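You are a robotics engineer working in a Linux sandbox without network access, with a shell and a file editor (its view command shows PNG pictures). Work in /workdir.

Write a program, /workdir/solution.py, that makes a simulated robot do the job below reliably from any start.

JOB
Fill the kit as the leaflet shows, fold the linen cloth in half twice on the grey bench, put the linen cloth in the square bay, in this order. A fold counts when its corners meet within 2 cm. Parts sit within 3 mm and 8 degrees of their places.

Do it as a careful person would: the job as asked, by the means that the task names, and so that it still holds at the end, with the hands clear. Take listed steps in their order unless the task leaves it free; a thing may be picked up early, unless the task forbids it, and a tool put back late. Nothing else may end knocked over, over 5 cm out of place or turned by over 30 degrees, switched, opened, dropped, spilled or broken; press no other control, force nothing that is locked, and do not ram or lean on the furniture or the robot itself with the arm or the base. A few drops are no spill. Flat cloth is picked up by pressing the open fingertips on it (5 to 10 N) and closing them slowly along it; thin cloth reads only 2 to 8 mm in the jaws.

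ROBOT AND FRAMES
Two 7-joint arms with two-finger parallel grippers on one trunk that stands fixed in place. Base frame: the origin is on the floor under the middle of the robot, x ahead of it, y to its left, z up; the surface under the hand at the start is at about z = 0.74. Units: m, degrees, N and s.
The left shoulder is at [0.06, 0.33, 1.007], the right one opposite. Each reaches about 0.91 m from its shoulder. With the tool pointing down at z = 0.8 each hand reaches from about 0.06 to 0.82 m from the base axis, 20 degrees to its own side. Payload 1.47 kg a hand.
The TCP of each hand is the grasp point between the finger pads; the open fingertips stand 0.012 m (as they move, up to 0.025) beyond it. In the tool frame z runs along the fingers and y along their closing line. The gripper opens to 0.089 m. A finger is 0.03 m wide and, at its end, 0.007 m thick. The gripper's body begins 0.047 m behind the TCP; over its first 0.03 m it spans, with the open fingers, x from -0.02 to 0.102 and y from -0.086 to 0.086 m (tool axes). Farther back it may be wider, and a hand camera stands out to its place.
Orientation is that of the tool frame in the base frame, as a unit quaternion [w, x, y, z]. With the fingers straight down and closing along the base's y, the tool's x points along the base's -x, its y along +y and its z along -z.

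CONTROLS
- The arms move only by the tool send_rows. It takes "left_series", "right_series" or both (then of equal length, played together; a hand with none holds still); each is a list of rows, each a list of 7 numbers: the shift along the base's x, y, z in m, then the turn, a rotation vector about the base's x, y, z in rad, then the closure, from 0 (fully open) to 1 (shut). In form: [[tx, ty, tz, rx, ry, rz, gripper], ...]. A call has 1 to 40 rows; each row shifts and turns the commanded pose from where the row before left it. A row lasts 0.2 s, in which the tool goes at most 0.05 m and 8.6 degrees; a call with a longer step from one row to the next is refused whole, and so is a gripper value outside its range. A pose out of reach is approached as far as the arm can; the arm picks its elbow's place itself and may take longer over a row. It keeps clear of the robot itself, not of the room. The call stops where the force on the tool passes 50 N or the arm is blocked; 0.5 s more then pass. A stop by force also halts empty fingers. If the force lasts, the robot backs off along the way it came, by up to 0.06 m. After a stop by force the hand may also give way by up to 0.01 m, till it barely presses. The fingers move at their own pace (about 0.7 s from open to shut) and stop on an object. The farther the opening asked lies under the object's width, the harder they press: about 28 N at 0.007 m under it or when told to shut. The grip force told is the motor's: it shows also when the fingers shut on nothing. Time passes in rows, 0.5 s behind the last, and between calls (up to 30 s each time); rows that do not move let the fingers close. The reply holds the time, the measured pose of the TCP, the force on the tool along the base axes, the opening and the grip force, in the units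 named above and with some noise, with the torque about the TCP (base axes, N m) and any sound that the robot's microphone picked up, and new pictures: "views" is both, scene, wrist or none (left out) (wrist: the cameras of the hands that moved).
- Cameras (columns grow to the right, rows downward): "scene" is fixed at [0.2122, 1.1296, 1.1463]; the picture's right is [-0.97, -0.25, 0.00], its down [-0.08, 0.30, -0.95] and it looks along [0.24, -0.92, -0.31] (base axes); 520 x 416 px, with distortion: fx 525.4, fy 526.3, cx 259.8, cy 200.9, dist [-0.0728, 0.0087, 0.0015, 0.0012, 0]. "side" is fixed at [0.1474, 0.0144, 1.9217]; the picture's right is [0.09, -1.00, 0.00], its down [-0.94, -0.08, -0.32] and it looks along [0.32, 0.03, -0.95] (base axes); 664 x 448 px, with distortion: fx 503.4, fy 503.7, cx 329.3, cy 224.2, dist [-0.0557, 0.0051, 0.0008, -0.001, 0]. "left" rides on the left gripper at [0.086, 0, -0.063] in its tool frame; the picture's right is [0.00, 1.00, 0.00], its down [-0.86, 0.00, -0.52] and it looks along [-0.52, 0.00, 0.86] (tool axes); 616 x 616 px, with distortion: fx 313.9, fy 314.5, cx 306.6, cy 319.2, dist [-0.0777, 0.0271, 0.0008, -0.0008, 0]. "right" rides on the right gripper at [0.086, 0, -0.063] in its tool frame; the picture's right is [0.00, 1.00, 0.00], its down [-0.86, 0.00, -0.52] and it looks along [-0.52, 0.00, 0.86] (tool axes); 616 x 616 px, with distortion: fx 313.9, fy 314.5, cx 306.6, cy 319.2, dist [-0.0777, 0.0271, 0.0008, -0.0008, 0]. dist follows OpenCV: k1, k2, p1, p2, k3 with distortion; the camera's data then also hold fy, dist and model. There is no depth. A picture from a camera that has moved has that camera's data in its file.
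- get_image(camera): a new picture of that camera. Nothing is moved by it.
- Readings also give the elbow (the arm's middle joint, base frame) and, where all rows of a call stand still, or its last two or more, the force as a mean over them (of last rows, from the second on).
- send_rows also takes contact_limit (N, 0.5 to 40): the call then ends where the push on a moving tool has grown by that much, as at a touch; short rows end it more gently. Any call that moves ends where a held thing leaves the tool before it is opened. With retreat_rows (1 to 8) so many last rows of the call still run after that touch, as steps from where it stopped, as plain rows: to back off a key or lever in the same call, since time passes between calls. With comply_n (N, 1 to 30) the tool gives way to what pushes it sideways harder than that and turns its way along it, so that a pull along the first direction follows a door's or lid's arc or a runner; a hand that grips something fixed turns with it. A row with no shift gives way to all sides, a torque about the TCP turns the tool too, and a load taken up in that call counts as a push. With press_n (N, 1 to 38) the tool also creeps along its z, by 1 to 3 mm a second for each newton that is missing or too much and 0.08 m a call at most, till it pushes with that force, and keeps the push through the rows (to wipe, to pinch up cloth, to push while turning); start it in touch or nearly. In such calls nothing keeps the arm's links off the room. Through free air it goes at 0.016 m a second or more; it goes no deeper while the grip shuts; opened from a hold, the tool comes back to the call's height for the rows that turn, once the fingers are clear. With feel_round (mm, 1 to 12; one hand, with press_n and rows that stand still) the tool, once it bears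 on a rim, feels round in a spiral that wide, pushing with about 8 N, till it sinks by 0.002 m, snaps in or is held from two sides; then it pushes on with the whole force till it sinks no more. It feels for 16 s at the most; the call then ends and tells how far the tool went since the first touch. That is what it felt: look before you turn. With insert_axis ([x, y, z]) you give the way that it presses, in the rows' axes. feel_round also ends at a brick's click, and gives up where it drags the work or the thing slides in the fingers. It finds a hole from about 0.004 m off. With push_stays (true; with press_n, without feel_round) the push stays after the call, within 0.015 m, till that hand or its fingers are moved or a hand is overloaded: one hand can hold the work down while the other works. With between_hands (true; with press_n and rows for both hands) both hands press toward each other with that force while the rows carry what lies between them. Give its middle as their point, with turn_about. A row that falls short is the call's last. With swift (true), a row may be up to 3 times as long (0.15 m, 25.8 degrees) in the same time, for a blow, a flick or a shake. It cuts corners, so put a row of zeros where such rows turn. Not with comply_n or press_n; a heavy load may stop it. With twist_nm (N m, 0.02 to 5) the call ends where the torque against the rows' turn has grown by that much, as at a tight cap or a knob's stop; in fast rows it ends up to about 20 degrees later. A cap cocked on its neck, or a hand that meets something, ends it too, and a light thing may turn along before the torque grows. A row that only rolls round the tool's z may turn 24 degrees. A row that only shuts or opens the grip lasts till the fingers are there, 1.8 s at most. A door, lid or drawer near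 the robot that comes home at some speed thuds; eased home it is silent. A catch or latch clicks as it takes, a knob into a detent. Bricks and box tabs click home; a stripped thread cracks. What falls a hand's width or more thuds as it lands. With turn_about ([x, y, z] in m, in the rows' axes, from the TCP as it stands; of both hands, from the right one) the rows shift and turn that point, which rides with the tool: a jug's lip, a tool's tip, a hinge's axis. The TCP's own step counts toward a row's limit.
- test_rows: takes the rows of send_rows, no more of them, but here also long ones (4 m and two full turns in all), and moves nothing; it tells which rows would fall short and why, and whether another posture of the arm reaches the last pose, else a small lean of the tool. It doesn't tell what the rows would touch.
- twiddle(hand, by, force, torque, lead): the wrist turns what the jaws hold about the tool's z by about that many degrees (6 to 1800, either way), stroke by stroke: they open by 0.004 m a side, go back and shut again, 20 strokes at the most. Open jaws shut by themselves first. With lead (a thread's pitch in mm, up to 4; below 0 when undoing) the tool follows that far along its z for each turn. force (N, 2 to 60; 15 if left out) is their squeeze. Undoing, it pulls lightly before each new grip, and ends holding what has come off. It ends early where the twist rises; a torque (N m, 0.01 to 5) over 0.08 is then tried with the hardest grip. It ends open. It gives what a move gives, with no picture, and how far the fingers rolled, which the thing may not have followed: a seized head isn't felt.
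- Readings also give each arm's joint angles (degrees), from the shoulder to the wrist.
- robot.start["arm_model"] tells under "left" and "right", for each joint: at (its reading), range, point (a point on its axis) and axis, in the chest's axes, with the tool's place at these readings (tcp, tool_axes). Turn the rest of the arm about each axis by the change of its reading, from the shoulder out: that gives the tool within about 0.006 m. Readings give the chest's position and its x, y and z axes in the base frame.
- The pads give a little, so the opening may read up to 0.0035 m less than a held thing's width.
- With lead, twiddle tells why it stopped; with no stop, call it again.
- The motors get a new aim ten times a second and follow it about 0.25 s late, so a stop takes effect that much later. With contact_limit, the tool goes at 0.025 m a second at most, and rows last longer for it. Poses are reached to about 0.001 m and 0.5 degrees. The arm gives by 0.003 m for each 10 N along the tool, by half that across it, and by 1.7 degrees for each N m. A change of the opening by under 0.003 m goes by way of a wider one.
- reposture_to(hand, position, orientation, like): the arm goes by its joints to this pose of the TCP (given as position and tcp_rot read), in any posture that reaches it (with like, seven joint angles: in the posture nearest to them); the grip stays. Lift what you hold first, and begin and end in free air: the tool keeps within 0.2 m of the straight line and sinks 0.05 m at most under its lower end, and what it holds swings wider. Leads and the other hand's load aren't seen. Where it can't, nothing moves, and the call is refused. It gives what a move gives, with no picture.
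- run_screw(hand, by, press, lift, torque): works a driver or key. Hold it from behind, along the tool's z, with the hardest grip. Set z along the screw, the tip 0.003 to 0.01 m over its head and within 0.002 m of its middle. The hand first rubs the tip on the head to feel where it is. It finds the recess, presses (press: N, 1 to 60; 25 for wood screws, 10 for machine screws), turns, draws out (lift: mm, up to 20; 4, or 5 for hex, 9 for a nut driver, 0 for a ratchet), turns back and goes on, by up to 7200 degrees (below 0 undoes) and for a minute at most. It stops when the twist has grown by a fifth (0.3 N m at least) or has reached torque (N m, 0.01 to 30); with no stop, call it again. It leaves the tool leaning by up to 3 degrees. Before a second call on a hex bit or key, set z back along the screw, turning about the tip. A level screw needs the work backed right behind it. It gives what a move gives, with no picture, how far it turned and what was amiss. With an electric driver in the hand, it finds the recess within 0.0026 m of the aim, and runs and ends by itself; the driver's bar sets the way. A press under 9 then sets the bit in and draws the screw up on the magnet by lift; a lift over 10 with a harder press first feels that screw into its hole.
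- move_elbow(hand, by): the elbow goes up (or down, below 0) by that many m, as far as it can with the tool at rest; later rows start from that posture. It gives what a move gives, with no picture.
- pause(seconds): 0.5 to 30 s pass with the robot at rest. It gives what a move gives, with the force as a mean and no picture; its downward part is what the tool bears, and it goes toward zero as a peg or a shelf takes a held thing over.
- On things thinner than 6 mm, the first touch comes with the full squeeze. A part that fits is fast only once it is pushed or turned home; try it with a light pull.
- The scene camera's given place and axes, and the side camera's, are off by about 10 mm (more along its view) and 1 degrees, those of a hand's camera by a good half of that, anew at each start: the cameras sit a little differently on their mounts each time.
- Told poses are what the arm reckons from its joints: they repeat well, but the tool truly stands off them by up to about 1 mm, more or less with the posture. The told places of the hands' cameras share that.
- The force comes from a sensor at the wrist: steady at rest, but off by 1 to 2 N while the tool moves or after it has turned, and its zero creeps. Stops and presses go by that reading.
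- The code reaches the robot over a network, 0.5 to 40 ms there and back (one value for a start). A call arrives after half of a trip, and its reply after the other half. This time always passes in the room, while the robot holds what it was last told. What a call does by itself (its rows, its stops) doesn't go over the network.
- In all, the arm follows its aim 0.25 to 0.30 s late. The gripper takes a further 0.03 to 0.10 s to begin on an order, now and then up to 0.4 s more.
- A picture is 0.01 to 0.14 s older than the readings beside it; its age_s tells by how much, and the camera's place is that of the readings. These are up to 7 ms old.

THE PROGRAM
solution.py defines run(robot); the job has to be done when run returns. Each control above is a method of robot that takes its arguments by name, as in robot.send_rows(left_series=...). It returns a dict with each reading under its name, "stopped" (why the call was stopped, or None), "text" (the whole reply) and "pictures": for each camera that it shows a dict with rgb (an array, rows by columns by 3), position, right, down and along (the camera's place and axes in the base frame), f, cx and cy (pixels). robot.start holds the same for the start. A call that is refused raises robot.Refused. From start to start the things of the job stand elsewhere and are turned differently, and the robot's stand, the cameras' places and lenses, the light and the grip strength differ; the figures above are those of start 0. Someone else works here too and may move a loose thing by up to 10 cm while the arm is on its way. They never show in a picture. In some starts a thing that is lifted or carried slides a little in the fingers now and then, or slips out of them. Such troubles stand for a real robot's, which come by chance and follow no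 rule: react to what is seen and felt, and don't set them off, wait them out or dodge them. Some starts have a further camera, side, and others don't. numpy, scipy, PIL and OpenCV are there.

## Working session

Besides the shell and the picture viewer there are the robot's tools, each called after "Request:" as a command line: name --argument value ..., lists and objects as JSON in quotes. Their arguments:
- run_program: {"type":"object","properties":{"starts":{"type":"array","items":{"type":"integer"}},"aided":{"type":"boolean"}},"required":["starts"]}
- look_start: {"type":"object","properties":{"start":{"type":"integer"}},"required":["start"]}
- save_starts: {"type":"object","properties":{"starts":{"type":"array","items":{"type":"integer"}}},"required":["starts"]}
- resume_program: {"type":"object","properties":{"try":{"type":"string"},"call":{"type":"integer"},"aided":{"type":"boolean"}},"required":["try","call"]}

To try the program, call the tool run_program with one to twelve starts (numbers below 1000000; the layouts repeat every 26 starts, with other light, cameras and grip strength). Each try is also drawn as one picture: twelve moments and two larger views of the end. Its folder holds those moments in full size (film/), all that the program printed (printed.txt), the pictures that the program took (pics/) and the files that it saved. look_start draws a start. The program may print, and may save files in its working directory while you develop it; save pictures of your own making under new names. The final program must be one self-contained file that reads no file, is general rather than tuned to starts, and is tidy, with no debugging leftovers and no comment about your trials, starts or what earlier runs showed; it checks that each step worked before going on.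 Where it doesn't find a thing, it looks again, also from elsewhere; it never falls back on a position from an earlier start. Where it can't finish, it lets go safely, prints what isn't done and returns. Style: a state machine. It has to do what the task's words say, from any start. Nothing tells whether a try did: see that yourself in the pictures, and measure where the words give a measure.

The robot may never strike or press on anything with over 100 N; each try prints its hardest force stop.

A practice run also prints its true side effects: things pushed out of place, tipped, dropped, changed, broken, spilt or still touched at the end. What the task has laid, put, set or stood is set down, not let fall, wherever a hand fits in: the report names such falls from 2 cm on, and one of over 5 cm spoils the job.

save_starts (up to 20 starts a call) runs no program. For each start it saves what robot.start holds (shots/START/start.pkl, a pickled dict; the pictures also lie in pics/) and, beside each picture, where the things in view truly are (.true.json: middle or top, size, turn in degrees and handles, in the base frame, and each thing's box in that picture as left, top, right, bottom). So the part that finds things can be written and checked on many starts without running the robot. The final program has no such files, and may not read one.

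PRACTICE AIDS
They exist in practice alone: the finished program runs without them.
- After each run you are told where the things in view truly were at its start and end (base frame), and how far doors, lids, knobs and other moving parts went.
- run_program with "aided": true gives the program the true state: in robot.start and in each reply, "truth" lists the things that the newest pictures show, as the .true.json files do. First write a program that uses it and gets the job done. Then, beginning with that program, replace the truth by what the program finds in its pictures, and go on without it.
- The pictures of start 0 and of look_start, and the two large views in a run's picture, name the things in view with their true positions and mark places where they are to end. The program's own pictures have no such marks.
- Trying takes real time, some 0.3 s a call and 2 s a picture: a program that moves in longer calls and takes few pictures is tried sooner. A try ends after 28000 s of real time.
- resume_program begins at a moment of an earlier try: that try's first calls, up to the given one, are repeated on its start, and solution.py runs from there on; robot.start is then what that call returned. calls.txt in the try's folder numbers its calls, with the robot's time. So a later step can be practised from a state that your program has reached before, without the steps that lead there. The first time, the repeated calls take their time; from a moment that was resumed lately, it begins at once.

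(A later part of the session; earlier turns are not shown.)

```bash
cd /workdir; cat src/c_camera.py src/d_kit.py
```

```text
# --------------------------------------------------------------------------
# Cameras
# --------------------------------------------------------------------------

CAMERA_PLACE = np.array([0.086, 0.0, -0.063])
CAMERA_SLANT = 31.0


def viewpoint(target, distance, yaw, slant=0.0):
    """Waypoint from which the hand camera looks at target, slant degrees off the vertical."""
    frame = tool_frame(yaw, CAMERA_SLANT - slant)
    sight = turn(UP, yaw) @ turn([0, 1, 0], -slant) @ -UP
    return Way(target - distance * sight - frame @ CAMERA_PLACE, frame)


class View:
    """A picture from a hand camera, placed with that hand's calibration."""

    def __init__(self, picture, hand):
        self.rgb = np.ascontiguousarray(picture["rgb"][:, :, :3])
        self.hand = hand
        self.tool_position, self.tool_frame = hand.measured()
        self.opening = hand.opening
        self.told_place = vec(picture["position"])
        axes = np.array([picture["right"], picture["down"], picture["along"]], float).T
        self.told_axes = Rotation.from_matrix(axes).as_matrix()
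        self.focal = vec(picture["f"], picture.get("fy", picture["f"]))
        self.centre = vec(picture["cx"], picture["cy"])
        self.distortion = vec(picture.get("dist", np.zeros(5)))
        self.calibrate(hand.mount_error)

    def calibrate(self, error):
        self.place = self.told_place + self.told_axes @ error[:3]
        self.axes = self.told_axes @ from_rotvec(error[3:6])

    def project(self, points):
        local = (np.asarray(points) - self.place) @ self.axes
        depth = np.maximum(local[..., 2], 1e-3)
        x, y = np.clip(local[..., 0] / depth, -3, 3), np.clip(local[..., 1] / depth, -3, 3)
        k1, k2, p1, p2, k3 = self.distortion
        square = np.minimum(x * x + y * y, 2.5)
        radial = 1 + square * (k1 + square * (k2 + square * k3))
        bent = np.stack([x * radial + 2 * p1 * x * y + p2 * (square + 2 * x * x),
                         y * radial + p1 * (square + 2 * y * y) + 2 * p2 * x * y], -1)
        return bent * self.focal + self.centre

    def rays(self, pixels):
        pixels = np.asarray(pixels, float)
        matrix = np.array([[self.focal[0], 0, self.centre[0]], [0, self.focal[1], self.centre[1]], [0, 0, 1]])
        flat = cv2.undistortPoints(pixels.reshape(-1, 1, 2), matrix, self.distortion).reshape(-1, 2)
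        local = np.column_stack([flat, np.ones(len(flat))])
        return unit(local @ self.axes.T).reshape(*pixels.shape[:-1], 3)

    def on_level(self, pixels, z):
        rays = self.rays(pixels)
        return self.place + rays * ((z - self.place[2]) / np.minimum(rays[..., 2], -1e-3))[..., None]

    @cached_property
    def clear(self):
        """1 where the picture shows the room, 0 on its border and on the hand's own gripper."""
        mask = np.zeros(self.rgb.shape[:2], np.float32)
        mask[4:-4, 4:-4] = 1.0
        for box in gripper_boxes(self.opening)[:-2]:
            corners = np.array(list(itertools.product(*(box + [[-0.001], [0.001]]).T)))
            corners[:, 2] = np.maximum(corners[:, 2], -0.07)
            pixels = self.project(self.tool_position + corners @ self.tool_frame.T)
            cv2.fillConvexPoly(mask, cv2.convexHull(pixels.astype(np.int32)), 0.0)
        return mask

    @cached_property
    def smooth(self):
        return blur(self.rgb.astype(np.float32), 0.7)

    @cached_property
    def tones(self):
        """The picture in tones(), less the colour cast and its general brightness."""
        picture = tones(self.smooth)
        level = np.percentile(picture[::4, ::4, 0][self.clear[::4, ::4] > 0], 65)
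        return picture - np.float32([level, *self.hand.colour_cast])

    def sample(self, image, points):
        return sample(image, self.project(points))


def tones(rgb):
    """Brightness and two colour axes, in which a colour cast is a mere offset."""
    red, green, blue = np.moveaxis(np.log(np.asarray(rgb, np.float32) + 12.0), -1, 0)
    return np.stack([(red + green + blue) / 3.0, 2.0 * (red - green), 2.0 * (blue - green)], -1)


def ramp(values, zero_at, one_at):
    return np.clip((values - zero_at) / (one_at - zero_at), 0.0, 1.0)


def blur(image, sigma):
    return cv2.GaussianBlur(image, (0, 0), sigma)


def sample(image, pixels):
    """Bilinear values at (column, row) places; zero outside the image."""
    flat = np.asarray(pixels, np.float32).reshape(-1, 2)
    padded = np.zeros((-(-len(flat) // 1024), 1024, 2), np.float32)
    padded.reshape(-1, 2)[:len(flat)] = flat
    values = cv2.remap(image, padded, None, cv2.INTER_LINEAR)
    return values.reshape(-1, *image.shape[2:])[:len(flat)].reshape(*np.shape(pixels)[:-1], *image.shape[2:])


# --------------------------------------------------------------------------
# The kit, its parts and the bench around it
# --------------------------------------------------------------------------
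# Places are in the kit's frame: origin under its middle, x away from the robot.

BENCH_Z = 0.740
BOARD_Z = 0.752
FLOOR_Z = 0.757
RAIL_Z = 0.760
RIM_Z = 0.772
BENCH_FRONT = -0.167
LEAFLET_X = (0.186, 0.339)
LEAFLET_Y = (-0.112, 0.308)
LEAFLET_TOP = 1.017
BOARD_X = (-0.147, 0.383)
BOARD_Y = (-0.197, 0.393)
KIT_X, KIT_Y = (-0.118, 0.118), (-0.178, 0.178)
BAY_X, BAY_Y = (-0.087, 0.087), (-0.170, 0.004)
BAY_MIDDLE = (0.0, -0.083)
RAIL_X = (-0.065, 0.065)
WOOD = (215, 185, 135)
WOOD_HUE = (0.24, -0.48)
OWN, PALE, EITHER = range(3)


@dataclass(frozen=True)
class Shape:
    """A turned part, in mm from its foot."""
    bands: tuple  # lower height and radius, upper height and radius, finish
    discs: tuple  # height, radius and finish of circles that show from above
    spot: float  # height of the middle of its coloured bulk
    holds: tuple  # where to grip: height on the part, and how far behind the fingertips; the best first
    pocket_mm: float

    @property
    def height(self):
        return self.bands[-1][2] / 1000.0

    @property
    def radius(self):
        return max(band[3] for band in self.bands) / 1000.0


JAR = Shape(((0, 16, 19, 16, PALE), (19, 17, 29, 17, OWN)), ((29, 17, OWN),), 25, ((24, 7), (26, 5)), 17.5)
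MOULD = Shape(((0, 22, 22, 22, OWN),), ((22, 22, OWN), (22, 15, OWN)), 18, ((20, 3.5),), 22.5)
BEAKER = Shape(((0, 16.5, 40, 17.3, OWN),), ((40, 17.3, OWN), (40, 14.3, OWN)), 26, ((30, 11), (32, 7), (26, 5)), 17.5)
TINT = Shape(((0, 11.3, 43, 11.3, EITHER), (46, 7.8, 56, 7.8, PALE), (56, 5, 70, 3, OWN)), (), 34, ((33, 11), (36, 6)), 12)
GLOSS = Shape(((0, 12, 43, 12, OWN), (43, 8.8, 78, 8.8, PALE)), ((78, 8.8, PALE),), 24, ((34, 11), (37, 6)), 12.5)
RESIN = Shape(((0, 13.8, 58, 13.8, OWN), (63, 9.5, 76, 9.5, OWN), (76, 6, 94, 2, OWN)), (), 38, ((44, 11), (49, 6)), 14.5)


@dataclass(frozen=True)
class Part:
    name: str
    shape: Shape
    hue: object  # two colour axes as in tones(), or "black" or "white"
    row: int
    column: int
    mark: tuple  # colour of its pocket's floor

    @property
    def pocket(self):
        return 0.081 - 0.054 * self.row, 0.1445 - 0.054 * self.column

    @property
    def pocket_radius(self):
        return self.shape.pocket_mm / 1000.0


LEAFLET = (
    Part("yellow tint bottle", TINT, (0.44, -2.6), 0, 2, (170, 130, 30)),
    Part("small resin bottle", RESIN, "black", 0, 1, (45, 38, 38)),
    Part("red tint bottle", TINT, (2.35, -0.26), 0, 0, (145, 35, 32)),
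    Part("blue gel jar", JAR, (-0.62, 0.40), 1, 2, (85, 125, 165)),
    Part("gloss bottle", GLOSS, (-1.5, -0.14), 1, 1, (45, 105, 95)),
    Part("purple gel jar", JAR, (0.60, 0.92), 1, 0, (120, 75, 145)),
    Part("green gel jar", JAR, (-0.39, -0.95), 2, 2, (100, 130, 65)),
    Part("beige gel jar", JAR, (0.24, -0.48), 2, 1, (160, 130, 90)),
    Part("pink gel jar", JAR, (0.77, 0.21), 2, 0, (180, 95, 110)),
    Part("ring mould", MOULD, "white", 3, 2, (160, 150, 140)),
    Part("mixing beaker", BEAKER, (1.45, -1.85), 3, 0, (160, 85, 35)),
)


@dataclass
class Kit:
    """Where the kit stands."""
    middle: np.ndarray
    yaw: float

    def to_base(self, points):
        return np.asarray(points, float) @ turn(UP, self.yaw).T + vec(self.middle, 0.0)

    def from_base(self, points):
        return (np.asarray(points, float) - vec(self.middle, 0.0)) @ turn(UP, self.yaw)

    def at(self, x, y, z):
        return self.to_base(vec(x, y, z))

    def may_hold_parts(self, points, on_kit):
        """Whether the points lie over the bench, and off the leaflet's stand and, if asked, the kit."""
        x, y, _ = np.moveaxis(self.from_base(points), -1, 0)
        under_leaflet = (x > LEAFLET_X[0]) & (y > LEAFLET_Y[0]) & (y < LEAFLET_Y[1])
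        return (x > BENCH_FRONT - 0.02) & ~under_leaflet & (on_kit | (self.surface(points) <= BOARD_Z))

    def surface(self, points, margin=0.0):
        """Height of what is under the points, with each step moved outward by margin."""
        x, y, _ = np.moveaxis(self.from_base(points), -1, 0)

        def within(xs, ys, grown):
            return (x > xs[0] - grown) & (x < xs[1] + grown) & (y > ys[0] - grown) & (y < ys[1] + grown)

        return np.select([within(BAY_X, BAY_Y, -margin), within(KIT_X, KIT_Y, margin),
                          within(RAIL_X, KIT_Y, margin + 0.008), within(BOARD_X, BOARD_Y, margin)],
                         [FLOOR_Z, RIM_Z, RAIL_Z, BOARD_Z], BENCH_Z)


def level_grid(xs, ys, z):
    """Points of a level, laid out like an image with x along its rows' index."""
    x, y = np.meshgrid(xs, ys, indexing="ij")
    return np.stack([x, y, np.full_like(x, z)], -1)


def circle(count):
    angles = np.arange(count) * 2 * np.pi / count
    return np.column_stack([np.cos(angles), np.sin(angles), np.zeros(count)])


def match_pockets(view, parts, around, radius):
    """Best match of the pockets' pattern near a place: its score, the kit and the level it seems to be at."""
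    cell, middle = 0.002, vec(0.0, 0.09, 0.0)
    model = level_grid(np.arange(-52, 53) * cell, np.arange(-39, 40) * cell, 0.0)
    steps = np.arange(-radius - 0.11, radius + 0.11, cell)
    picture, best = tones(view.rgb), (-1.0, None, None)
    for level in RIM_Z + np.arange(-0.015, 0.016, 0.006):
        ground = level_grid(around[0] + steps, around[1] + steps, level)
        flat = view.sample(picture, ground)
        for yaw in range(-12, 13, 4):
            points = model @ turn(UP, yaw) + middle
            pattern = np.full(model.shape, WOOD, np.float32)
            for part in parts:
                pattern[norm(points[..., :2] - part.pocket) < part.pocket_radius] = part.mark
            scores = cv2.matchTemplate(flat, tones(pattern), cv2.TM_CCOEFF_NORMED)
            _, score, _, (column, row) = cv2.minMaxLoc(scores)
            if score > best[0]:
                best = score, Kit((ground[row + 52, column + 39] - turn(UP, yaw) @ middle)[:2], yaw), level
    return best


def rim_pixels(view, parts, kit, level, reach):
    """Where the pockets' rims show: the pixels, and for each its pocket as x, y and radius."""
    outward, offsets = circle(32), np.arange(-reach, reach + 1e-6, 0.0002)
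    pixels, pockets = [], []
    for part in parts:
        centre = vec(part.pocket, level)
        spokes = kit.to_base(centre + outward[:, None] * (part.pocket_radius + offsets)[:, None])
        profiles = view.sample(view.smooth, spokes)
        rise = np.gradient(profiles @ vec(0.5, 0.5, 0.0), axis=1)
        for spoke, slope, profile in zip(spokes, rise, profiles):
            peaks = [i for i in range(1, len(slope) - 1)
                     if slope[i - 1] <= slope[i] > slope[i + 1] and slope[i] > max(1.5, 0.4 * slope.max())]
            if peaks and profile[-1, 0] > 50:
                near = np.clip(slope - 0.6 * slope[peaks[-1]], 0, None) * (abs(np.arange(len(slope)) - peaks[-1]) < 5)
                pixels.append(view.project(near @ spoke / near.sum()))
                pockets.append(vec(part.pocket, part.pocket_radius))
    return np.reshape(pixels, (-1, 2)), np.reshape(pockets, (-1, 3))


def rim_misses(view, kit, pixels, pockets):
    return norm(kit.from_base(view.on_level(pixels, RIM_Z))[:, :2] - pockets[:, :2]) - pockets[:, 2]


def colour_cast(views, kit):
    """What the light and the camera add to the two colour axes, as the kit's wood tells."""
    wood = kit.to_base(level_grid([-0.054, 0.0, 0.054], np.arange(0.02, 0.16, 0.01), RIM_Z)).reshape(-1, 3)
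    return np.median(np.vstack([tones(view.sample(view.rgb, wood)) for view in views]), 0)[1:] - WOOD_HUE


def calibrate(views, around):
    """Fit the kit's place and the camera's mounting error to pictures of the empty pockets."""
    def apply(values):
        for view in views:
            view.calibrate(values[3:])
        return Kit(values[:2], np.degrees(values[2]))

    def misses(values):
        kit = apply(values)
        return 1000.0 * vec(*[rim_misses(view, kit, *rim) for view, rim in zip(views, rims)], values[3:] / 100.0)

    rims = []
    for view in views:
        score, kit, level = match_pockets(view, LEAFLET, around, 0.03)
        if score < 0.55:
            raise Trouble("the kit's pockets do not show")
        rims.append(rim_pixels(view, LEAFLET, kit, level, 0.005))
    values = vec(kit.middle, np.radians(kit.yaw), np.zeros(6))
    for reach in (0.002, 0.002, None):
        values = least_squares(misses, values, loss="soft_l1", f_scale=0.2, x_scale=0.001).x
        kit = apply(values)
        if reach:
            rims = [rim_pixels(view, LEAFLET, kit, RIM_Z, reach) for view in views]
    if np.median(abs(misses(values))) > 0.5:
        raise Trouble("the pictures of the kit do not agree")
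    return apply(values), values[3:]


def pocket_shift(view, parts, kit, hidden):
    """By how much empty pockets stand off their reckoned places; points behind hidden ones are left out."""
    pixels, pockets = rim_pixels(view, parts, kit, RIM_Z, 0.0025)
    mask = view.clear.copy()
    for points in hidden:
        cv2.fillConvexPoly(mask, cv2.convexHull(view.project(points).astype(np.int32)), 0.0)
    shown = sample(cv2.erode(mask, np.ones((9, 9))), pixels) > 0.99
    if shown.sum() < 14:
        return np.zeros(3)

    def misses(shift):
        points = kit.from_base(view.on_level(pixels[shown], RIM_Z + shift[2]) - shift)
        return 1000.0 * vec(norm(points[:, :2] - pockets[shown, :2]) - pockets[shown, 2], shift * (0.2, 0.2, 0.5))

    return least_squares(misses, np.zeros(3), loss="cauchy", f_scale=0.3, x_scale=0.001).x
```

```bash
cd /workdir; cat src/e_parts.py src/f_plan.py
```

```text
# --------------------------------------------------------------------------
# Finding the parts
# --------------------------------------------------------------------------

SEEN_SCORE = 0.42
SURE_SCORE = 0.6
SIDE, END, DISC = range(3)


@dataclass
class Placement:
    """A part with the middle and the direction of its axis."""
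    part: Part
    middle: np.ndarray
    axis: np.ndarray
    score: float = 0.0

    @property
    def tilt(self):
        return angle_between(self.axis, UP)

    def at_height(self, height):
        return self.middle + (height - self.part.shape.height / 2) * self.axis

    def skin(self):
        return skin(self.part.shape, self.middle, self.axis)


def likeness(tone, hue):
    """How well tones fit a hue, from 0 to 1."""
    brightness, colour = tone[..., 0], tone[..., 1:]
    if hue == "black":
        return ramp(brightness, -0.6, -1.05) * ramp(norm(colour), 0.8, 0.45)
    if hue == "white":
        return ramp(brightness, -0.6, -0.1) * ramp(norm(colour), 0.45, 0.25)
    if hue == "pale":
        return ramp(brightness, -1.2, -0.7) * ramp(norm(colour), 0.9, 0.5)
    along = colour @ unit(hue)
    across = abs(colour @ unit((-hue[1], hue[0])))
    return ramp(along / norm(hue), 0.2, 0.5) * ramp(across - 0.12 * along * (1.0 + np.minimum(along, 1.5)), 0.16, 0.0)


def crosswise(axes):
    first = unit(np.cross(axes, [0.37, 0.84, 0.4]))
    return first, np.cross(axes, first)


def skin(shape, middles, axes):
    """Points all over the surface of a part."""
    rings = np.array([(height, radius) for low, wide, high, narrow, _ in shape.bands for height, radius in
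                      np.linspace((low, wide), (high, narrow), 2 + int((high - low) / 8))]) / 1000.0
    first, second = crosswise(axes)
    local = (circle(16)[:, None] * rings[:, 1, None] + UP * (rings[:, 0, None] - shape.height / 2)).reshape(-1, 3)
    return middles[..., None, :] + local @ np.stack([first, second, axes], -2)


@lru_cache(maxsize=None)
def outline_pattern(shape):
    """For each point of a part's outline: kind, height, radius, angle, its band's middle height, finish."""
    rows = []
    for low, wide, high, narrow, finish in shape.bands:
        count = max(2, int((high - low) / 4))
        for share, angle in itertools.product((np.arange(count) + 0.5) / count, (-90, 90)):
            rows.append((SIDE, low + share * (high - low), wide + share * (narrow - wide), angle, (low + high) / 2, finish))
        for height, radius in ((low, wide), (high, narrow)):
            rows += [(END, height, radius, angle, (low + high) / 2, finish)
                     for angle in np.linspace(-90, 90, 2 + int(radius / 1.6))[1:-1]]
    for height, radius, finish in shape.discs:
        rows += [(DISC, height, radius, angle, height, finish) for angle in np.arange(0, 360, 240 / radius)]
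    kind, height, radius, angle, band, finish = np.array(rows).T
    half = shape.height / 2
    return kind, height / 1000 - half, radius / 1000, np.radians(angle), band / 1000 - half, finish


def outline(shape, middles, axes, view):
    """Points of a part's outline in a view, one-pixel steps out of it, and which of them may show."""
    kind, height, radius, angle, band, _ = outline_pattern(shape)
    sight = (view.place - middles)[..., None, :]
    toward, axes = unit(sight), axes[..., None, :]
    from_above = np.sum(toward * axes, -1)
    front = unit(toward - from_above[..., None] * axes + 1e-9)
    flip = np.where(kind == END, -np.sign(height - band) * np.sign(from_above), 1.0)
    radial = (flip * np.cos(angle))[..., None] * front + np.sin(angle)[:, None] * np.cross(axes, front)
    points = middles[..., None, :] + height[:, None] * axes + radius[:, None] * radial
    tangent = np.where((kind == SIDE)[:, None], axes, np.cross(axes, radial))
    outward = unit(np.cross(tangent, view.place - points))
    spread = (height - band)[:, None] * axes + radius[:, None] * radial
    outward *= (np.sign(np.sum(outward * spread, -1)) * norm(view.place - points) / view.focal[0])[..., None]
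    shown = ((kind != DISC) | (from_above > 0.2)) & (view.sample(view.clear, points) > 0.99)
    return points, outward, shown


def edge_fit(part, inside, outside):
    """How well the tones on both sides fit the outline's points, which run along the last but one axis."""
    finish = outline_pattern(part.shape)[5]
    own, pale = likeness(inside, part.hue), likeness(inside, "pale")
    fits = np.select([finish == OWN, finish == PALE], [own, 0.8 * pale], np.maximum(own, 0.6 * pale))
    return fits * np.tanh(norm(inside - outside) / 0.2)


def pose_scores(part, middles, axes, views, slack):
    """Share of the outline that the pictures bear out within slack pixels, for many poses at once."""
    found, expected = 0.0, 0.5 * len(outline_pattern(part.shape)[0])
    for view in views:
        points, outward, shown = outline(part.shape, middles, axes, view)
        fits = edge_fit(part, *(view.sample(view.tones, points + way * outward) for way in (-slack, slack)))
        found, expected = found + np.sum(fits * shown, -1), expected + 0.85 * np.sum(shown, -1)
    return found / expected


def edge_offsets(placement, view, reach):
    """The outline's points, their unit normals, the distance of the edge along each, and weights."""
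    points, outward, shown = outline(placement.part.shape, placement.middle, placement.axis, view)
    steps = np.arange(-reach - 1.5, reach + 1.51, 0.5)
    pixels = view.project(points + steps[:, None, None] * outward)
    tone, colour = sample(view.tones, pixels), sample(view.smooth, pixels)
    slope = norm(colour[4:-2] - colour[2:-4])
    fits = edge_fit(placement.part, tone[:-6], tone[6:])
    merit = fits * np.sqrt(slope) * np.exp(-0.5 * (steps[3:-3, None] / reach) ** 2)
    best, index = merit.argmax(0), np.arange(len(points))
    near = slope * (abs(np.arange(len(slope))[:, None] - best) <= 2)
    near = np.clip(near - 0.7 * near.max(0), 0.0, None) + 1e-9
    offsets = steps[3:-3] @ near / near.sum(0)
    return points, unit(outward), offsets * norm(outward), fits[best, index] * shown / norm(outward)


def refine(placement, views, shifts=np.eye(3), turns=np.eye(3), reaches=(5, 4, 3, 2, 2)):
    """Draw a placement onto the edges in the views, moving it only by the given shifts and turns."""
    placement = Placement(placement.part, placement.middle.copy(), placement.axis.copy())
    shifts, turns = np.reshape(shifts, (-1, 3)), np.reshape(turns, (-1, 3))
    for reach in reaches:
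        points, normals, offsets, weights = map(np.concatenate, zip(*(edge_offsets(placement, v, reach) for v in views)))
        effect = np.hstack([normals @ shifts.T, np.cross(points - placement.middle, normals) @ turns.T / 0.02])
        step, trust = np.zeros(effect.shape[1]), weights
        for _ in range(4):
            step = np.linalg.solve((effect.T * trust) @ effect + 300.0 * np.eye(len(step)), (effect.T * trust) @ offsets)
            trust = weights / (1.0 + ((offsets - effect @ step) / (0.0002 * reach)) ** 2)
        placement.middle += step[:len(shifts)] @ shifts
        placement.axis = from_rotvec(step[len(shifts):] @ turns / 0.02) @ placement.axis
    placement.score = float(pose_scores(placement.part, placement.middle, placement.axis, views, 1.5))
    return placement


def at_rest(shape, middles, axes, kit):
    """The same middles at the heights at which the parts touch what is under them."""
    points = skin(shape, middles, axes)
    return middles + UP * np.max(kit.surface(points) - points[..., 2], -1)[..., None]


def coloured_spots(part, views, grid):
    """The places of a grid at which the views best agree on a patch of the part's colour."""
    found, looks = 0.0, 0.0
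    for view in views:
        size = 0.3 * part.shape.radius * view.focal[0] / (view.place[2] - RIM_Z)
        stands_out = ramp(norm(blur(view.tones, size) - cv2.blur(view.tones, (int(14 * size),) * 2)), 0.0, 0.4)
        evidence = np.dstack([blur(likeness(view.tones, part.hue) * view.clear, size) * stands_out, view.clear])
        seen = view.sample(evidence.astype(np.float32), grid)
        found, looks = found + np.sqrt(seen[..., 0]), looks + seen[..., 1]
    merit = found / (looks + 0.7)
    peaks = (merit == ndimage.maximum_filter(merit, (9, 9, 99))) & (merit > max(0.15, 0.4 * merit.max()))
    return grid[peaks][np.argsort(-merit[peaks])]


def find_part(part, views, kit, around, radius):
    """The best placement of a part within radius of a place, standing, leaning or lying; or None."""
    shape, steps = part.shape, np.arange(-radius, radius + 1e-6, 0.004)
    ground = level_grid(around[0] + steps, around[1] + steps, 0.0)
    ground[..., 2] = kit.surface(ground)
    ground[~kit.may_hold_parts(ground, on_kit=ground[len(steps) // 2, len(steps) // 2, 2] > BOARD_Z), 2] = 9.0
    grid = ground[:, :, None] + np.arange(0.012, shape.spot / 1000.0 + 0.013, 0.006)[:, None] * UP
    shifts = level_grid(*[np.arange(-0.006, 0.0061, 0.003)] * 2, 0.0).reshape(-1, 1, 3)
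    spots, fits = coloured_spots(part, views, grid), []
    for count, families in ((25, [UP[None]]), (8, [0.47 * circle(8) + 0.883 * UP, circle(24)])):
        guesses = []
        for spot, axes in itertools.product(spots[:count], families):
            axes = np.broadcast_to(axes, (len(shifts), *axes.shape))
            middles = at_rest(shape, spot + shifts + (shape.height / 2 - shape.spot / 1000.0) * axes, axes, kit)
            scores = pose_scores(part, middles, axes, views, 2.5)
            best = np.unravel_index(scores.argmax(), scores.shape)
            guesses.append(Placement(part, middles[best], axes[best], scores[best]))
        fits += [settled(guess, views, kit) for guess in sorted(guesses, key=lambda guess: -guess.score)[:3]]
        best = max(fits, key=lambda fit: fit.score, default=None)
        if best and best.score > SEEN_SCORE:
            spots = [best.at_height(shape.spot / 1000.0), *spots[:0 if best.score > SURE_SCORE else None]]
    return max((fit for fit in fits if fit.score > SEEN_SCORE), key=lambda fit: fit.score, default=None)


def settled(guess, views, kit):
    """Refine a guess; a part that is nearly upright stands flat on what is under it."""
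    fit = refine(guess, views)
    if fit.tilt < 12.0:
        foot = vec(fit.middle[:2], kit.surface(fit.middle))
        upright = Placement(fit.part, foot + UP * fit.part.shape.height / 2, UP)
        return refine(upright, views, np.eye(3)[:2], [], (3, 2, 2))
    fit.score -= 20.0 * max(0.0, abs(at_rest(fit.part.shape, fit.middle, fit.axis, kit)[2] - fit.middle[2]) - 0.004)
    if fit.tilt < 70.0 and np.ptp(kit.surface(fit.skin(), 0.002)) == 0.0:
        fit.score -= 0.15
    return fit


# --------------------------------------------------------------------------
# Planning grips and routes
# --------------------------------------------------------------------------

APPROACH = 0.07
BERTH = 0.012
RELEASE_GAP = 0.008
PEDESTAL_RADIUS = 0.075


@dataclass
class Grip:
    """How a part sits in the fingers: its middle and its axis in the tool frame."""
    part: Part
    middle: np.ndarray
    axis: np.ndarray

    @classmethod
    def of(cls, placement, position, frame):
        return cls(placement.part, (placement.middle - position) @ frame, placement.axis @ frame)

    def held(self, position, frame):
        return Placement(self.part, position + frame @ self.middle, frame @ self.axis)

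    def tool_pose(self, placement, closing):
        """The pose of the tool that holds a placement, with the fingers closing along a direction."""
        def basis(side, axis):
            side = unit(side - (side @ axis) * axis)
            return np.column_stack([np.cross(side, axis), side, axis])

        frame = basis(closing, placement.axis) @ basis(vec(0, 1, 0), self.axis).T
        return placement.middle - frame @ self.middle, frame


def grip_seen(grip, view):
    """The grip as the hand's camera shows it; the part may have slid or tipped in the fingers."""
    position, frame = view.tool_position, view.tool_frame
    expected = grip.held(position, frame)
    slides = np.array([(x, 0, z) for x in np.arange(-9, 10, 1.5) for z in np.arange(-6, 16, 1.5)]) / 1000.0
    axes = np.array([turn(frame[:, 1], angle) @ expected.axis for angle in range(-30, 31, 6)])
    middles, axes = np.broadcast_arrays((expected.middle + slides @ frame.T)[:, None], axes)
    scores = pose_scores(grip.part, middles, axes, [view], 3.0)
    best = np.unravel_index(scores.argmax(), scores.shape)
    fits = [refine(guess, [view], frame.T[[0, 2]], frame[:, 1])
            for guess in (expected, Placement(grip.part, middles[best], axes[best]))]
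    fit = fits[1] if fits[1].score > fits[0].score + 0.03 else fits[0]
    return Grip.of(fit, position, frame), fit.score


def possible_grips(part):
    """Grips with what speaks against each, the best first."""
    shape, grips = part.shape, []
    for (rank, (height, depth)), cant, aside in itertools.product(
            enumerate(shape.holds), (0, 15, -15, 30, -30, 45, -45, 58, -58), (0.0, 0.008, -0.008)):
        if cant or not aside:
            axis = vec(np.sin(np.radians(cant)), 0.0, -np.cos(np.radians(cant)))
            point = vec(aside, 0.0, tip_beyond(2 * shape.radius) - depth / 1000.0)
            middle = point + (shape.height / 2 - height / 1000.0) * axis
            grips.append((abs(cant) / 15.0 + 0.4 * rank + 60.0 * abs(aside), Grip(part, middle, axis)))
    return sorted(grips, key=lambda grip: grip[0])


class Scene:
    """What stands on the bench, as far as it is known, and how to get past it."""

    def __init__(self, rig, kit):
        self.kit, self.placements = kit, {}
        sheet = [kit.at(np.interp(z, (BOARD_Z, LEAFLET_TOP), LEAFLET_X) + back, y, z)
                 for y in np.linspace(*LEAFLET_Y, 22) for z in np.linspace(BOARD_Z, LEAFLET_TOP, 18)
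                 for back in (-0.005, 0.015)]
        pedestals = [vec(hand.shoulder[:2], z) + PEDESTAL_RADIUS * circle(16)
                     for hand in (rig.left, rig.right) for z in np.arange(0.75, 1.08, 0.025)]
        self.fixtures = np.vstack([sheet, *pedestals])

    def obstacles(self, without=None):
        return np.vstack([self.fixtures, *(p.skin() for p in self.placements.values() if p.part != without)])

    def gaps(self, position, frame, opening, obstacles):
        """The gripper's distance from the obstacles' points, and from the ground."""
        boxes = gripper_boxes(opening)
        local = (obstacles - position) @ frame
        local = local[np.all(abs(local - (0.02, 0.0, -0.1)) < (0.12, 0.13, 0.17), 1)][:, None]
        outside = norm(np.maximum(np.maximum(boxes[:, 0] - local, local - boxes[:, 1]), 0.0))
        shares = np.array(list(itertools.product((0, 0.25, 0.5, 0.75, 1), (0, 1), (0, 1))))
        corners = position + (boxes[:, :1] + shares * (boxes[:, 1:] - boxes[:, :1])) @ frame.T
        return outside.min(initial=0.03), np.min(corners[..., 2] - self.kit.surface(corners, 0.002))

    def best_approach(self, hand, grip, placement, openings, shunned=()):
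        """Cost, tool pose and opening of the best way to stand with a grip at a placement."""
        level = unit(np.cross(UP, placement.axis)) if placement.tilt > 5.0 else heading(0.0)
        obstacles, best = self.obstacles(without=placement.part), (np.inf, None, None, None)
        for spin in range(0, 360, 180 if placement.tilt > 70.0 else 15):
            position, frame = grip.tool_pose(placement, turn(placement.axis, spin) @ level)
            reach = min(hand.reach_margin(position + lift * UP, frame) for lift in (0.0, APPROACH))
            roll, lean = abs(hand.roll(position, frame)), angle_between(frame[:, 2], -UP)
            if reach < 0.003 or roll > 150.0 or lean > 62.0:
                continue
            effort = (roll / 150.0) ** 4 + 0.3 * roll / 150.0 + 2.0 * ramp(reach, 0.04, 0.0) + lean / 60.0
            effort += sum(3.0 for other in shunned if norm(to_rotvec(frame @ other.T)) < 0.6)
            for narrower, opening in enumerate(openings):
                if effort < best[0]:
                    gaps = np.array([self.gaps(position + lift * UP, frame, opening, obstacles)
                                     for lift in (0.0, 0.015, 0.03)]).min(0)
                    cost = effort + 0.6 * narrower + 4.0 * ramp(gaps[0], 0.012, 0.0) ** 2
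                    if gaps[0] > 0.001 and gaps[1] > 0.001 and cost < best[0]:
                        best = cost, position, frame, opening
        return best

    def plan_move(self, hand, source, targets, shunned):
        """The grip, the tool's pose and opening at the source, and the target of the best move.

        Targets come with what speaks against each."""
        width, best = 2 * source.part.shape.radius, (np.inf,)
        for drawback, grip in possible_grips(source.part):
            if drawback > best[0] - 0.5:
                break
            cost, *pick = self.best_approach(hand, grip, source, (width + 0.018, width + 0.009), shunned)
            for objection, target in targets:
                if drawback + cost + objection < best[0]:
                    total = drawback + cost + objection + self.best_approach(hand, grip, target, [width + RELEASE_GAP])[0]
                    best = min(best, (total, grip, *pick, target), key=lambda plan: plan[0])
        if best[0] == np.inf:
            raise Trouble(f"no way to grip the {source.part.name}")
        return best[1:]

    def is_free(self, hand, position, frame, opening, obstacles, grip=None):
        """Whether a pose is in reach, and the hand with what it holds well clear of everything."""
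        if hand.reach_margin(position, frame) < 0.0 or min(self.gaps(position, frame, opening, obstacles)) < BERTH:
            return False
        if grip is None:
            return True
        points = grip.held(position, frame).skin()[::3]
        near = obstacles[norm(obstacles - position) < 0.12]
        return min(np.min(points[:, 2] - self.kit.surface(points, 0.01)),
                   norm(near[:, None] - points).min(initial=1.0)) > BERTH

    def route(self, hand, goal, grip=None):
        """Waypoints that lead up, across and down to the goal, as low as is safe."""
        obstacles = self.obstacles(without=grip and grip.part)
        halfway = (hand.position + goal.position) / 2
        detour = halfway + 0.12 * heading(bearing(halfway - hand.shoulder))
        for lift, vias in itertools.product(np.arange(0.0, 0.2, 0.015), ([], [detour])):
            z = max(hand.position[2], goal.position[2]) + lift
            ways = [Way(vec(hand.position[:2], z)), Way(), *(Way(vec(via[:2], z), step=0.03) for via in vias),
                    Way(vec(goal.position[:2], z), goal.frame, goal.closure, step=0.03), Way()]
            legs = hand.legs(ways)
            if all(self.is_free(hand, position, frame, hand.opening if grip else FULL_OPENING * (1.0 - row[6]),
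                                obstacles, grip) for row, position, frame in hand.rows(legs)[legs[0][2]:]):
                return [*ways, goal]
        raise Trouble("no free route")

    def viewpoints(self, hand, target, distance, count, without=None):
        """Free poses from which the camera sees a place along well different lines."""
        obstacles, others, options = self.obstacles(), self.obstacles(without), []
        for yaw, slant, farther in itertools.product(range(0, 360, 20), (31, 18, 44), (0.0, 0.035, 0.07)):
            way = viewpoint(target, distance + farther, yaw, slant)
            if hand.can_take(way.position, way.frame, 0.02) and self.is_free(hand, way.position, way.frame, FULL_OPENING, obstacles):
                sight = unit(way.position + way.frame @ CAMERA_PLACE - target)
                ahead = others[(others - target) @ sight > 0.01] - target
                hidden = ramp(norm(np.cross(ahead, sight)).min(initial=1.0), 0.03, 0.0)
                cost = abs(slant - 31) / 26 + farther / 0.07 + (hand.roll(way.position, way.frame) / 130) ** 2 + 2 * hidden
                options.append((cost, sight, way))
        if not options:
            raise Trouble("no free place to look from")
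        chosen = []
        for _ in range(count):
            chosen.append(min(options, key=lambda option: option[0] + sum(
                5.0 * ramp(angle_between(option[1], other[1]), 45.0, 0.0) for other in chosen)))
        ways = sorted((way for _, _, way in chosen), key=lambda way: hand.roll(way.position, way.frame))
        return ways if hand.roll(hand.position, hand.frame) < np.mean([hand.roll(w.position, w.frame) for w in ways]) else ways[::-1]
```

```bash
cd /workdir; cat src/g_filler.py dev/k1.py dev/devlib.py off.py mk.sh
```

```text
# --------------------------------------------------------------------------
# Filling the kit
# --------------------------------------------------------------------------

PARTS_AREA = (0.02, 0.33, BOARD_Z)


def standing(part, foot):
    return Placement(part, foot + UP * part.shape.height / 2, UP)


class Filler:
    """The steps by which one hand brings a part into its pocket."""

    def __init__(self, hand, scene):
        self.hand, self.scene, self.kit = hand, scene, scene.kit
        self.grip, self.target, self.shunned = None, None, []

    def seat(self, part):
        return standing(part, self.kit.at(*part.pocket, FLOOR_Z))

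    def is_seated(self, part):
        placement = self.scene.placements.get(part.name)
        return placement is not None and norm(placement.middle - self.seat(part).middle) < 0.004 and placement.tilt < 8.0

    def go(self, goal):
        self.hand.move(*self.scene.route(self.hand, goal, self.grip))

    def look_from(self, ways):
        views = []
        for way in ways:
            way.closure = 0.0
            self.go(way)
            views.append(self.hand.look())
        return views

    def survey(self, parts, around, radius, distance=0.33):
        """Look over an area from three sides and note where the given parts are."""
        views = self.look_from(self.scene.viewpoints(self.hand, around, distance, 3))
        for part in parts:
            placement = find_part(part, views, self.kit, around, radius)
            if placement:
                self.scene.placements[part.name] = placement

    def inspect(self, part):
        """Measure a part from close by; it is forgotten if it is no longer there."""
        believed = self.scene.placements[part.name]
        views = self.look_from(self.scene.viewpoints(self.hand, believed.middle, 0.17, 2, part))
        del self.scene.placements[part.name]
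        placement = find_part(part, views, self.kit, believed.middle, 0.05)
        if placement is None or placement.score < 0.5:
            raise Trouble(f"the {part.name} is not where it was")
        self.scene.placements[part.name] = placement

    def check_neighbours(self, view, part):
        """Raise if a loose part that is in plain view no longer shows at its place."""
        for other in list(self.scene.placements.values()):
            rest = [p for p in self.scene.placements.values() if p is not other]
            sight = unit(view.place - other.middle)
            covered = any((p.middle - other.middle) @ sight > 0 and
                          norm(np.cross(p.skin() - other.middle, sight)).min() < 0.02 for p in rest)
            in_view = outline(other.part.shape, other.middle, other.axis, view)[2].mean() > 0.85
            if other.part != part and in_view and not covered and not self.is_seated(other.part):
                if refine(other, [view], np.eye(3)[:2], [], (6, 4, 3)).score < 0.25:
                    del self.scene.placements[other.part.name]
                    raise Trouble(f"the {other.part.name} has moved")

    def pick(self, part):
        hand, source, width = self.hand, self.scene.placements[part.name], 2 * part.shape.radius
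        targets = [(0.0, self.seat(part))]
        if norm(source.middle[:2] - self.kit.at(*BAY_MIDDLE, 0.0)[:2]) > 0.03 or source.tilt > 8.0:
            targets.append((4.0, standing(part, self.kit.at(*BAY_MIDDLE, FLOOR_Z))))
        grip, position, frame, opening, self.target = self.scene.plan_move(hand, source, targets, self.shunned)
        self.shunned.append(frame)
        self.go(Way(position + APPROACH * UP, frame, closure_for(opening + 0.02)))
        view = hand.look()
        seen = refine(source, [view], np.eye(3)[:2], [], (6, 4, 3, 2))
        if seen.score < 0.4 or norm(seen.middle - source.middle) > 0.004:
            raise Trouble(f"the {part.name} has moved")
        self.check_neighbours(view, part)
        position = position + seen.middle - source.middle
        hand.move(Way(position + APPROACH * UP, closure=closure_for(opening), rows=2))
        if hand.move(Way(position, step=0.01), contact_limit=6.0):
            raise Trouble(f"the fingers met something beside the {part.name}")
        hand.move(Way(closure=closure_for(width - 0.003), rows=3), Way(closure=1.0))
        if not width - 0.006 < hand.opening < width + 0.003:
            raise Trouble(f"the fingers missed the {part.name}")
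        self.grip = grip
        del self.scene.placements[part.name]
        hand.move(Way(position + 0.01 * UP, rows=2), Way(position + 0.04 * UP, rows=2))
        self.check_hold()

    def check_hold(self):
        if self.hand.opening < 0.5 * self.grip.part.shape.radius:
            raise Trouble(f"the {self.grip.part.name} slipped out")

    def hover(self):
        """Carry the held part over its target and measure both; gives the pose in which it sits there."""
        hand, part = self.hand, self.grip.part
        opening = [2 * part.shape.radius + RELEASE_GAP]
        for _ in range(4):
            _, position, frame, _ = self.scene.best_approach(hand, self.grip, self.target, opening)
            if position is None:
                raise Trouble(f"the {part.name} sits too badly in the fingers")
            self.go(Way(position + (APPROACH - 0.005) * UP, frame))
            self.check_hold()
            view, believed = hand.look(), self.grip
            self.grip, score = grip_seen(believed, view)
            if score < 0.3:
                self.grip = believed
                raise Trouble(f"the {part.name} does not show in the fingers")
            if norm(self.grip.middle - believed.middle) < 0.003 and angle_between(self.grip.axis, believed.axis) < 4.0:
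                break
        hidden = [self.grip.held(view.tool_position, view.tool_frame), *self.scene.placements.values()]
        shift = pocket_shift(view, [p for p in LEAFLET if not self.is_seated(p)], self.kit, [p.skin() for p in hidden])
        position, frame = self.grip.tool_pose(self.target, frame[:, 1])
        return position + shift, frame

    def put(self, search):
        """Set the held part down at its target; with search it feels round for the pocket if need be."""
        hand, part = self.hand, self.grip.part
        position, frame = self.hover()
        hand.move(Way(vec(position[:2], hand.position[2]), frame), Way(position + 0.021 * UP, step=0.015), Way())
        hand.move(Way(position - 0.004 * UP, step=0.0025), contact_limit=4.0)
        if hand.position[2] > position[2] + 0.005 and search:
            hand.move(Way(rows=2), press_n=8.0, feel_round=3.0, insert_axis=[0.0, 0.0, -1.0])
        if hand.position[2] > position[2] + 0.005:
            hand.move(Way(hand.position + 0.03 * UP, step=0.015))
            raise Trouble(f"the {part.name} did not go into its pocket")
        self.let_go()

    def let_go(self):
        hand, part = self.hand, self.grip.part
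        hand.move(Way(closure=closure_for(2 * part.shape.radius + RELEASE_GAP)), Way(rows=2))
        self.scene.placements[part.name], self.grip = self.target, None
        hand.move(Way(hand.position + 0.02 * UP, step=0.01), Way(hand.position + APPROACH * UP, step=0.025))

    def confirm(self, part, views):
        """Measure a part that should sit in its pocket."""
        seen = refine(self.seat(part), views)
        if seen.score < 0.4 or norm(seen.middle - self.seat(part).middle) > 0.004 or seen.tilt > 7.0:
            self.scene.placements.pop(part.name, None)
            raise Trouble(f"the {part.name} does not sit in its pocket")


def truepl(p):
    t=TRUTH[p.name]; return np.array(t['centre']),t['tilt']
_gs=grip_seen
def grip_seen(grip,view):
    g,s=_gs(grip,view); c,t=truepl(grip.part); tg=(c-view.tool_position)@view.tool_frame
    print(f'   inhand {s:.2f} d',(g.middle-grip.middle)*1000,'ang',round(angle_between(g.axis,grip.axis),1),'true-prior',(tg-grip.middle)*1000,t); LOG[-1]['grip']=(grip.part.name,grip.middle,grip.axis); return grip,1.0
_ps=pocket_shift
def pocket_shift(*a):
    s=_ps(*a); print('   shift',s*1000); return s
def run(robot):
    rig=devrig(robot); L,R=rig.left,rig.right
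    np.set_printoptions(precision=1)
    import builtins,io
    try:
        R.travel(Way(vec(0.42,-0.28,1.05),tool_frame(-180)))
        TAG[0]='over'
        L.travel(Way(vec(0.42,0.2,1.06),tool_frame(-200,10))); V=[L.look()]
        s,kit,_=match_pockets(V[0],LEAFLET,(0.45,0.15),0.25)
        TAG[0]='lkit'
        for w in (viewpoint(kit.at(0,0.15,RIM_Z),0.25,-110,25),viewpoint(kit.at(0,0.02,RIM_Z),0.24,-190,22),viewpoint(kit.at(0,0.16,RIM_Z),0.25,-200,25),viewpoint(kit.at(0,0.09,RIM_Z),0.25,-290,25)):
            L.move(w); V.append(L.look())
        kit,L.mount_error=calibrate(V,kit.at(0,0.09,0)); L.colour_cast=colour_cast(V,kit)
        print('kit',(kit.middle-tr('class kit')[:2])*1000,kit.yaw)
        sc=Scene(rig,kit); F=Filler(L,sc); TAG[0]='parts'
        F.survey(LEAFLET,kit.at(*PARTS_AREA),0.24)
        print([(n[:4],round(p.score,2)) for n,p in sc.placements.items()])
        for p in LEAFLET:
            for k in range(2):
                F.shunned=[]
                TAG[0]='insp '+p.name; F.inspect(p); pl=sc.placements[p.name]; print(p.name,rig.state['t'],round(pl.score,2),(pl.middle-tr(p.name))*1000,round(pl.tilt))
                TAG[0]='pick '+p.name; F.pick(p); print('   opening',L.opening*1000)
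                TAG[0]='put '+p.name
                for i in range(3):
                    try: F.put(i>0); break
                    except Trouble as e: print('  T',e)
                print('   true-seat',(tr(p.name)-F.seat(p).middle)*1000,TRUTH[p.name]['tilt'],TRUTH[p.name]['foot_top_z'])
                if F.is_seated(p): break
        TAG[0]='check'
        V=F.look_from(sc.viewpoints(L,kit.at(0,0.09,RIM_Z),0.24,3))
        for p in LEAFLET:
            s=refine(F.seat(p),V); print(p.name,round(s.score,2),(s.middle-F.seat(p).middle)*1000,round(s.tilt,1))
    except Trouble as e: print('TROUBLE',e); joints(L)
    finally: dump()
# ---- development helpers ----
import pickle, time
np.set_printoptions(precision=4, suppress=True, linewidth=200)
TRUTH = {}
_note = Rig.note
def _note2(self, reply):
    for t in reply.get('truth') or []: TRUTH[t['name']] = t
    o = [l for l in reply['text'].split('\n') if not l.startswith(('left_', 'right_', 'chest', 't:', 'taken')) and 'joints allow' not in l and 'as much as was asked' not in l]
    if o: print('  !', reply.get('t'), o)
    return _note(self, reply)
Rig.note = _note2
LOG = []
_vinit = View.__init__
def _vinit2(self, picture, hand):
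    _vinit(self, picture, hand)
    st = hand.rig.state
    if getattr(hand.rig, 'logging', True):
        pic = {k: v for k, v in picture.items() if k != 'rgb'}
        pic['png'] = cv2.imencode('.png', self.rgb)[1]
        LOG.append(dict(pic=pic, side=hand.side, tag=TAG[0], err=hand.mount_error.copy(), truth={t['name']: t for t in st.get('truth') or []},
                        state={k: v for k, v in st.items() if k not in ('pictures', 'truth', 'text')}))
View.__init__ = _vinit2
TAG = ['']
def dump():
    pickle.dump(LOG, open('log.pkl', 'wb'))
def devrig(robot):
    rig = Rig(robot); rig.note(robot.start); return rig
def tr(name): return np.array(TRUTH[name]['centre'])
def own(tag=None, rig=None):
    c = TRUTH['linen cloth']
    if tag: print(tag, c['own_corners'], c['lies_open'], c['top_z'])
    return np.array(c['own_corners'])
def joints(h): print('  J', h.side, h.rig.state['t'], h.reading('joint angles'), 'elbow', h.reading('elbow'), 'err', np.round(h.measured()[0] - h.position, 4))
import builtins
_lines=[]
def print(*a,**k):
    import io; b=io.StringIO(); builtins.print(*a,file=b,**k); _lines.append(b.getvalue())
    open('dev.txt','w').write(''.join(_lines))
# offline helpers: load library and logged views
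import pickle,glob,cv2,numpy as np,types,sys
src=''.join(open(f).read() for f in sorted(glob.glob('/workdir/src/*.py')))
open('/tmp/libcat.py','w').write(src)
sys.path.insert(0,'/tmp'); sys.dont_write_bytecode=True
from libcat import *
np.set_printoptions(precision=4,suppress=True,linewidth=200)
class FakeRig(Rig):
    def __init__(s,state):
        s.state=state; s.left,s.right=Hand(s,'left'),Hand(s,'right')
def views(path,tags=None,side=None):
    if not path.endswith('.pkl'): path=f'/workdir/runs/{path}/log.pkl'
    out=[]
    for l in pickle.load(open(path,'rb')):
        if tags and l['tag'] not in tags: continue
        if side and l['side']!=side: continue
        rig=FakeRig(l['state']); h=getattr(rig,l['side']); h.mount_error=l['err']
        pic=dict(l['pic']); pic['rgb']=cv2.imdecode(pic['png'],1)
        v=View(pic,h); v.truth=l['truth']; v.tag=l['tag']; v.rig=rig; out.append(v)
    return out
def save(name,ims,cols=3,w=None):
    ims=[np.ascontiguousarray(i) for i in ims]
    if w: ims=[cv2.resize(i,(w,int(i.shape[0]*w/i.shape[1])),interpolation=cv2.INTER_AREA if w<i.shape[1] else cv2.INTER_CUBIC) for i in ims]
    H=max(i.shape[0] for i in ims); W=max(i.shape[1] for i in ims)
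    ims=[np.pad(i if i.ndim==3 else np.dstack([i]*3),((0,H-i.shape[0]),(0,W-i.shape[1]),(0,0))) for i in ims]
    while len(ims)%cols: ims.append(ims[0]*0)
    cv2.imwrite(f'/workdir/v/{name}.png',np.vstack([np.hstack(ims[i:i+cols]) for i in range(0,len(ims),cols)])[:,:,::-1])
import os
def calibrated(run,tags=None):
    """left views of a survey run with calibration applied"""
    f=f'/workdir/runs/{run}/cal.pkl'
    V=views(run,side='left')
    if os.path.exists(f): mid,yaw,err=pickle.load(open(f,'rb')); kit=Kit(mid,yaw)
    else:
        W=[v for v in V if v.tag in('over','lkit')]; K=np.array(W[1].truth['class kit']['centre'])
        kit,err=calibrate(W,K+[0,0.09,0]); pickle.dump((kit.middle,kit.yaw,err),open(f,'wb'))
    T={}
    for v in V: v.calibrate(err); T.update(v.truth)
    cast=colour_cast([v for v in V if v.tag=='lkit'],kit)
    for v in V: v.hand.colour_cast=cast
    return [v for v in V if not tags or v.tag in tags],kit,T

def draw(v,pls,scale=1,im=None):
    if im is None: im=cv2.resize(v.rgb,None,fx=scale,fy=scale,interpolation=cv2.INTER_CUBIC)
    for p in pls:
        if p is None: continue
        pts,_,sh=outline(p.part.shape,p.middle,p.axis,v)
        for q in v.project(pts[sh]): cv2.circle(im,tuple(((q+0.5)*scale-0.5).round().astype(int)),1 if scale>1 else 0,(0,255,0),-1)
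    return im
#!/bin/bash
cd /workdir; cat src/*.py dev/devlib.py "$@" > solution.py; python3 -m py_compile solution.py && date
```

```bash
cd /workdir; cat runs/019_start0/dev.txt; ls runs runs/019_start0; cat runs/019_start0/calls.txt | tail -60 | cut -c1-220
```

```text
kit [0.3 0.3] -0.07269205781398623
[('yell', 0.8), ('smal', 0.77), ('red ', 0.82), ('blue', 0.74), ('glos', 0.67), ('purp', 0.72), ('gree', 0.74), ('beig', 0.77), ('pink', 0.61), ('ring', 0.78), ('mixi', 0.93)]
yellow tint bottle 45.6 0.77 [ 0.8 -0.5  0. ] 0
   opening 22.5
   inhand 0.38 d [ 1.8 -0.  -2. ] ang 3.3 true-prior [-1.6 -0.4 -0. ] 0
   shift [ 0.5 -0.4  0.7]
   true-seat [-0.4  1.3  3. ] 0 [0.76, 0.83]
small resin bottle 74.9 0.52 [ 0.2 -0.7  0. ] 0
   opening 27.5
   inhand 0.42 d [-2.2  0.   4. ] ang 10.6 true-prior [0.3 0.1 0.2] 0
   shift [ 0.2 -0.7 -0.1]
  T the small resin bottle did not go into its pocket
   inhand 0.41 d [ 2.2 -0.   2.5] ang 4.7 true-prior [0.1 0.2 0.3] 0
   shift [ 0.1 -0.6  0.2]
  ! 104.4 ['the left tool went since the first touch: [-0.0009, 0.0001, -0.0103]', 'stopped in row 2 (left hand): it sank and bears again, or is held from two sides; the commanded pose is now the measured one']
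  T stopped in row 2 (left hand): it sank and bears again, or is held from two sides; the commanded pose is now the measured one
   inhand 0.39 d [ 2.8 -0.   2.4] ang 4.5 true-prior [ 0.  -0.3  0. ] 0
   shift [ 0.1 -0.7  0.1]
  ! 112.6 ['the left tool went since the first touch: [-0.0006, -0.0003, -0.0104]', 'stopped in row 2 (left hand): it sank and bears again, or is held from two sides; the commanded pose is now the measured one']
  T stopped in row 2 (left hand): it sank and bears again, or is held from two sides; the commanded pose is now the measured one
   true-seat [-0.5 -0.7  3. ] 0 [0.76, 0.854]
runs:
003_start0
004_start0
005_start0
006_start0
007_start0
008_start0
009_start0
010_start0
011_start0
012_start0
013_start18
013_start2
013_start5
014_start22
015_start22
016_start2
016_start22
016_start5
017_start1
017_start14
017_start18
017_start21
017_start24
017_start25
018_start0
019_start0

runs/019_start0:
calls.txt
dev.txt
film
film.png
log.pkl
pics
printed.txt
solution.py
1 3.6 s reposture_to
2 7.1 s reposture_to
3 7.1 s get_image
4 11.4 s send_rows
5 11.5 s get_image
6 14.5 s send_rows
7 14.5 s get_image
8 15.9 s send_rows
9 16.0 s get_image
10 19.3 s send_rows
11 19.3 s get_image
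12 24.9 s send_rows
13 24.9 s get_image
14 28.9 s send_rows
15 29.0 s get_image
16 33.0 s send_rows
17 33.0 s get_image
18 41.5 s send_rows
19 41.6 s get_image
20 45.6 s send_rows
21 45.6 s get_image
22 48.3 s send_rows
23 48.3 s get_image
24 49.6 s send_rows
25 53.0 s send_rows
26 54.6 s send_rows
27 56.0 s send_rows
28 59.6 s send_rows
29 59.6 s get_image
30 61.4 s send_rows
31 63.9 s send_rows
32 65.3 s send_rows
33 66.7 s send_rows
34 70.8 s send_rows
35 70.8 s get_image
36 74.9 s send_rows
37 74.9 s get_image
38 79.7 s send_rows
39 79.7 s get_image
40 81.2 s send_rows
41 84.6 s send_rows
42 86.8 s send_rows
43 88.2 s send_rows
44 92.0 s send_rows
45 92.0 s get_image
46 93.8 s send_rows
47 95.4 s send_rows
48 96.4 s send_rows
49 98.0 s send_rows
50 98.1 s get_image
51 99.8 s send_rows
52 101.5 s send_rows
53 104.4 s send_rows
54 106.2 s send_rows
55 106.2 s get_image
56 108.1 s send_rows
57 109.6 s send_rows
58 112.6 s send_rows
```

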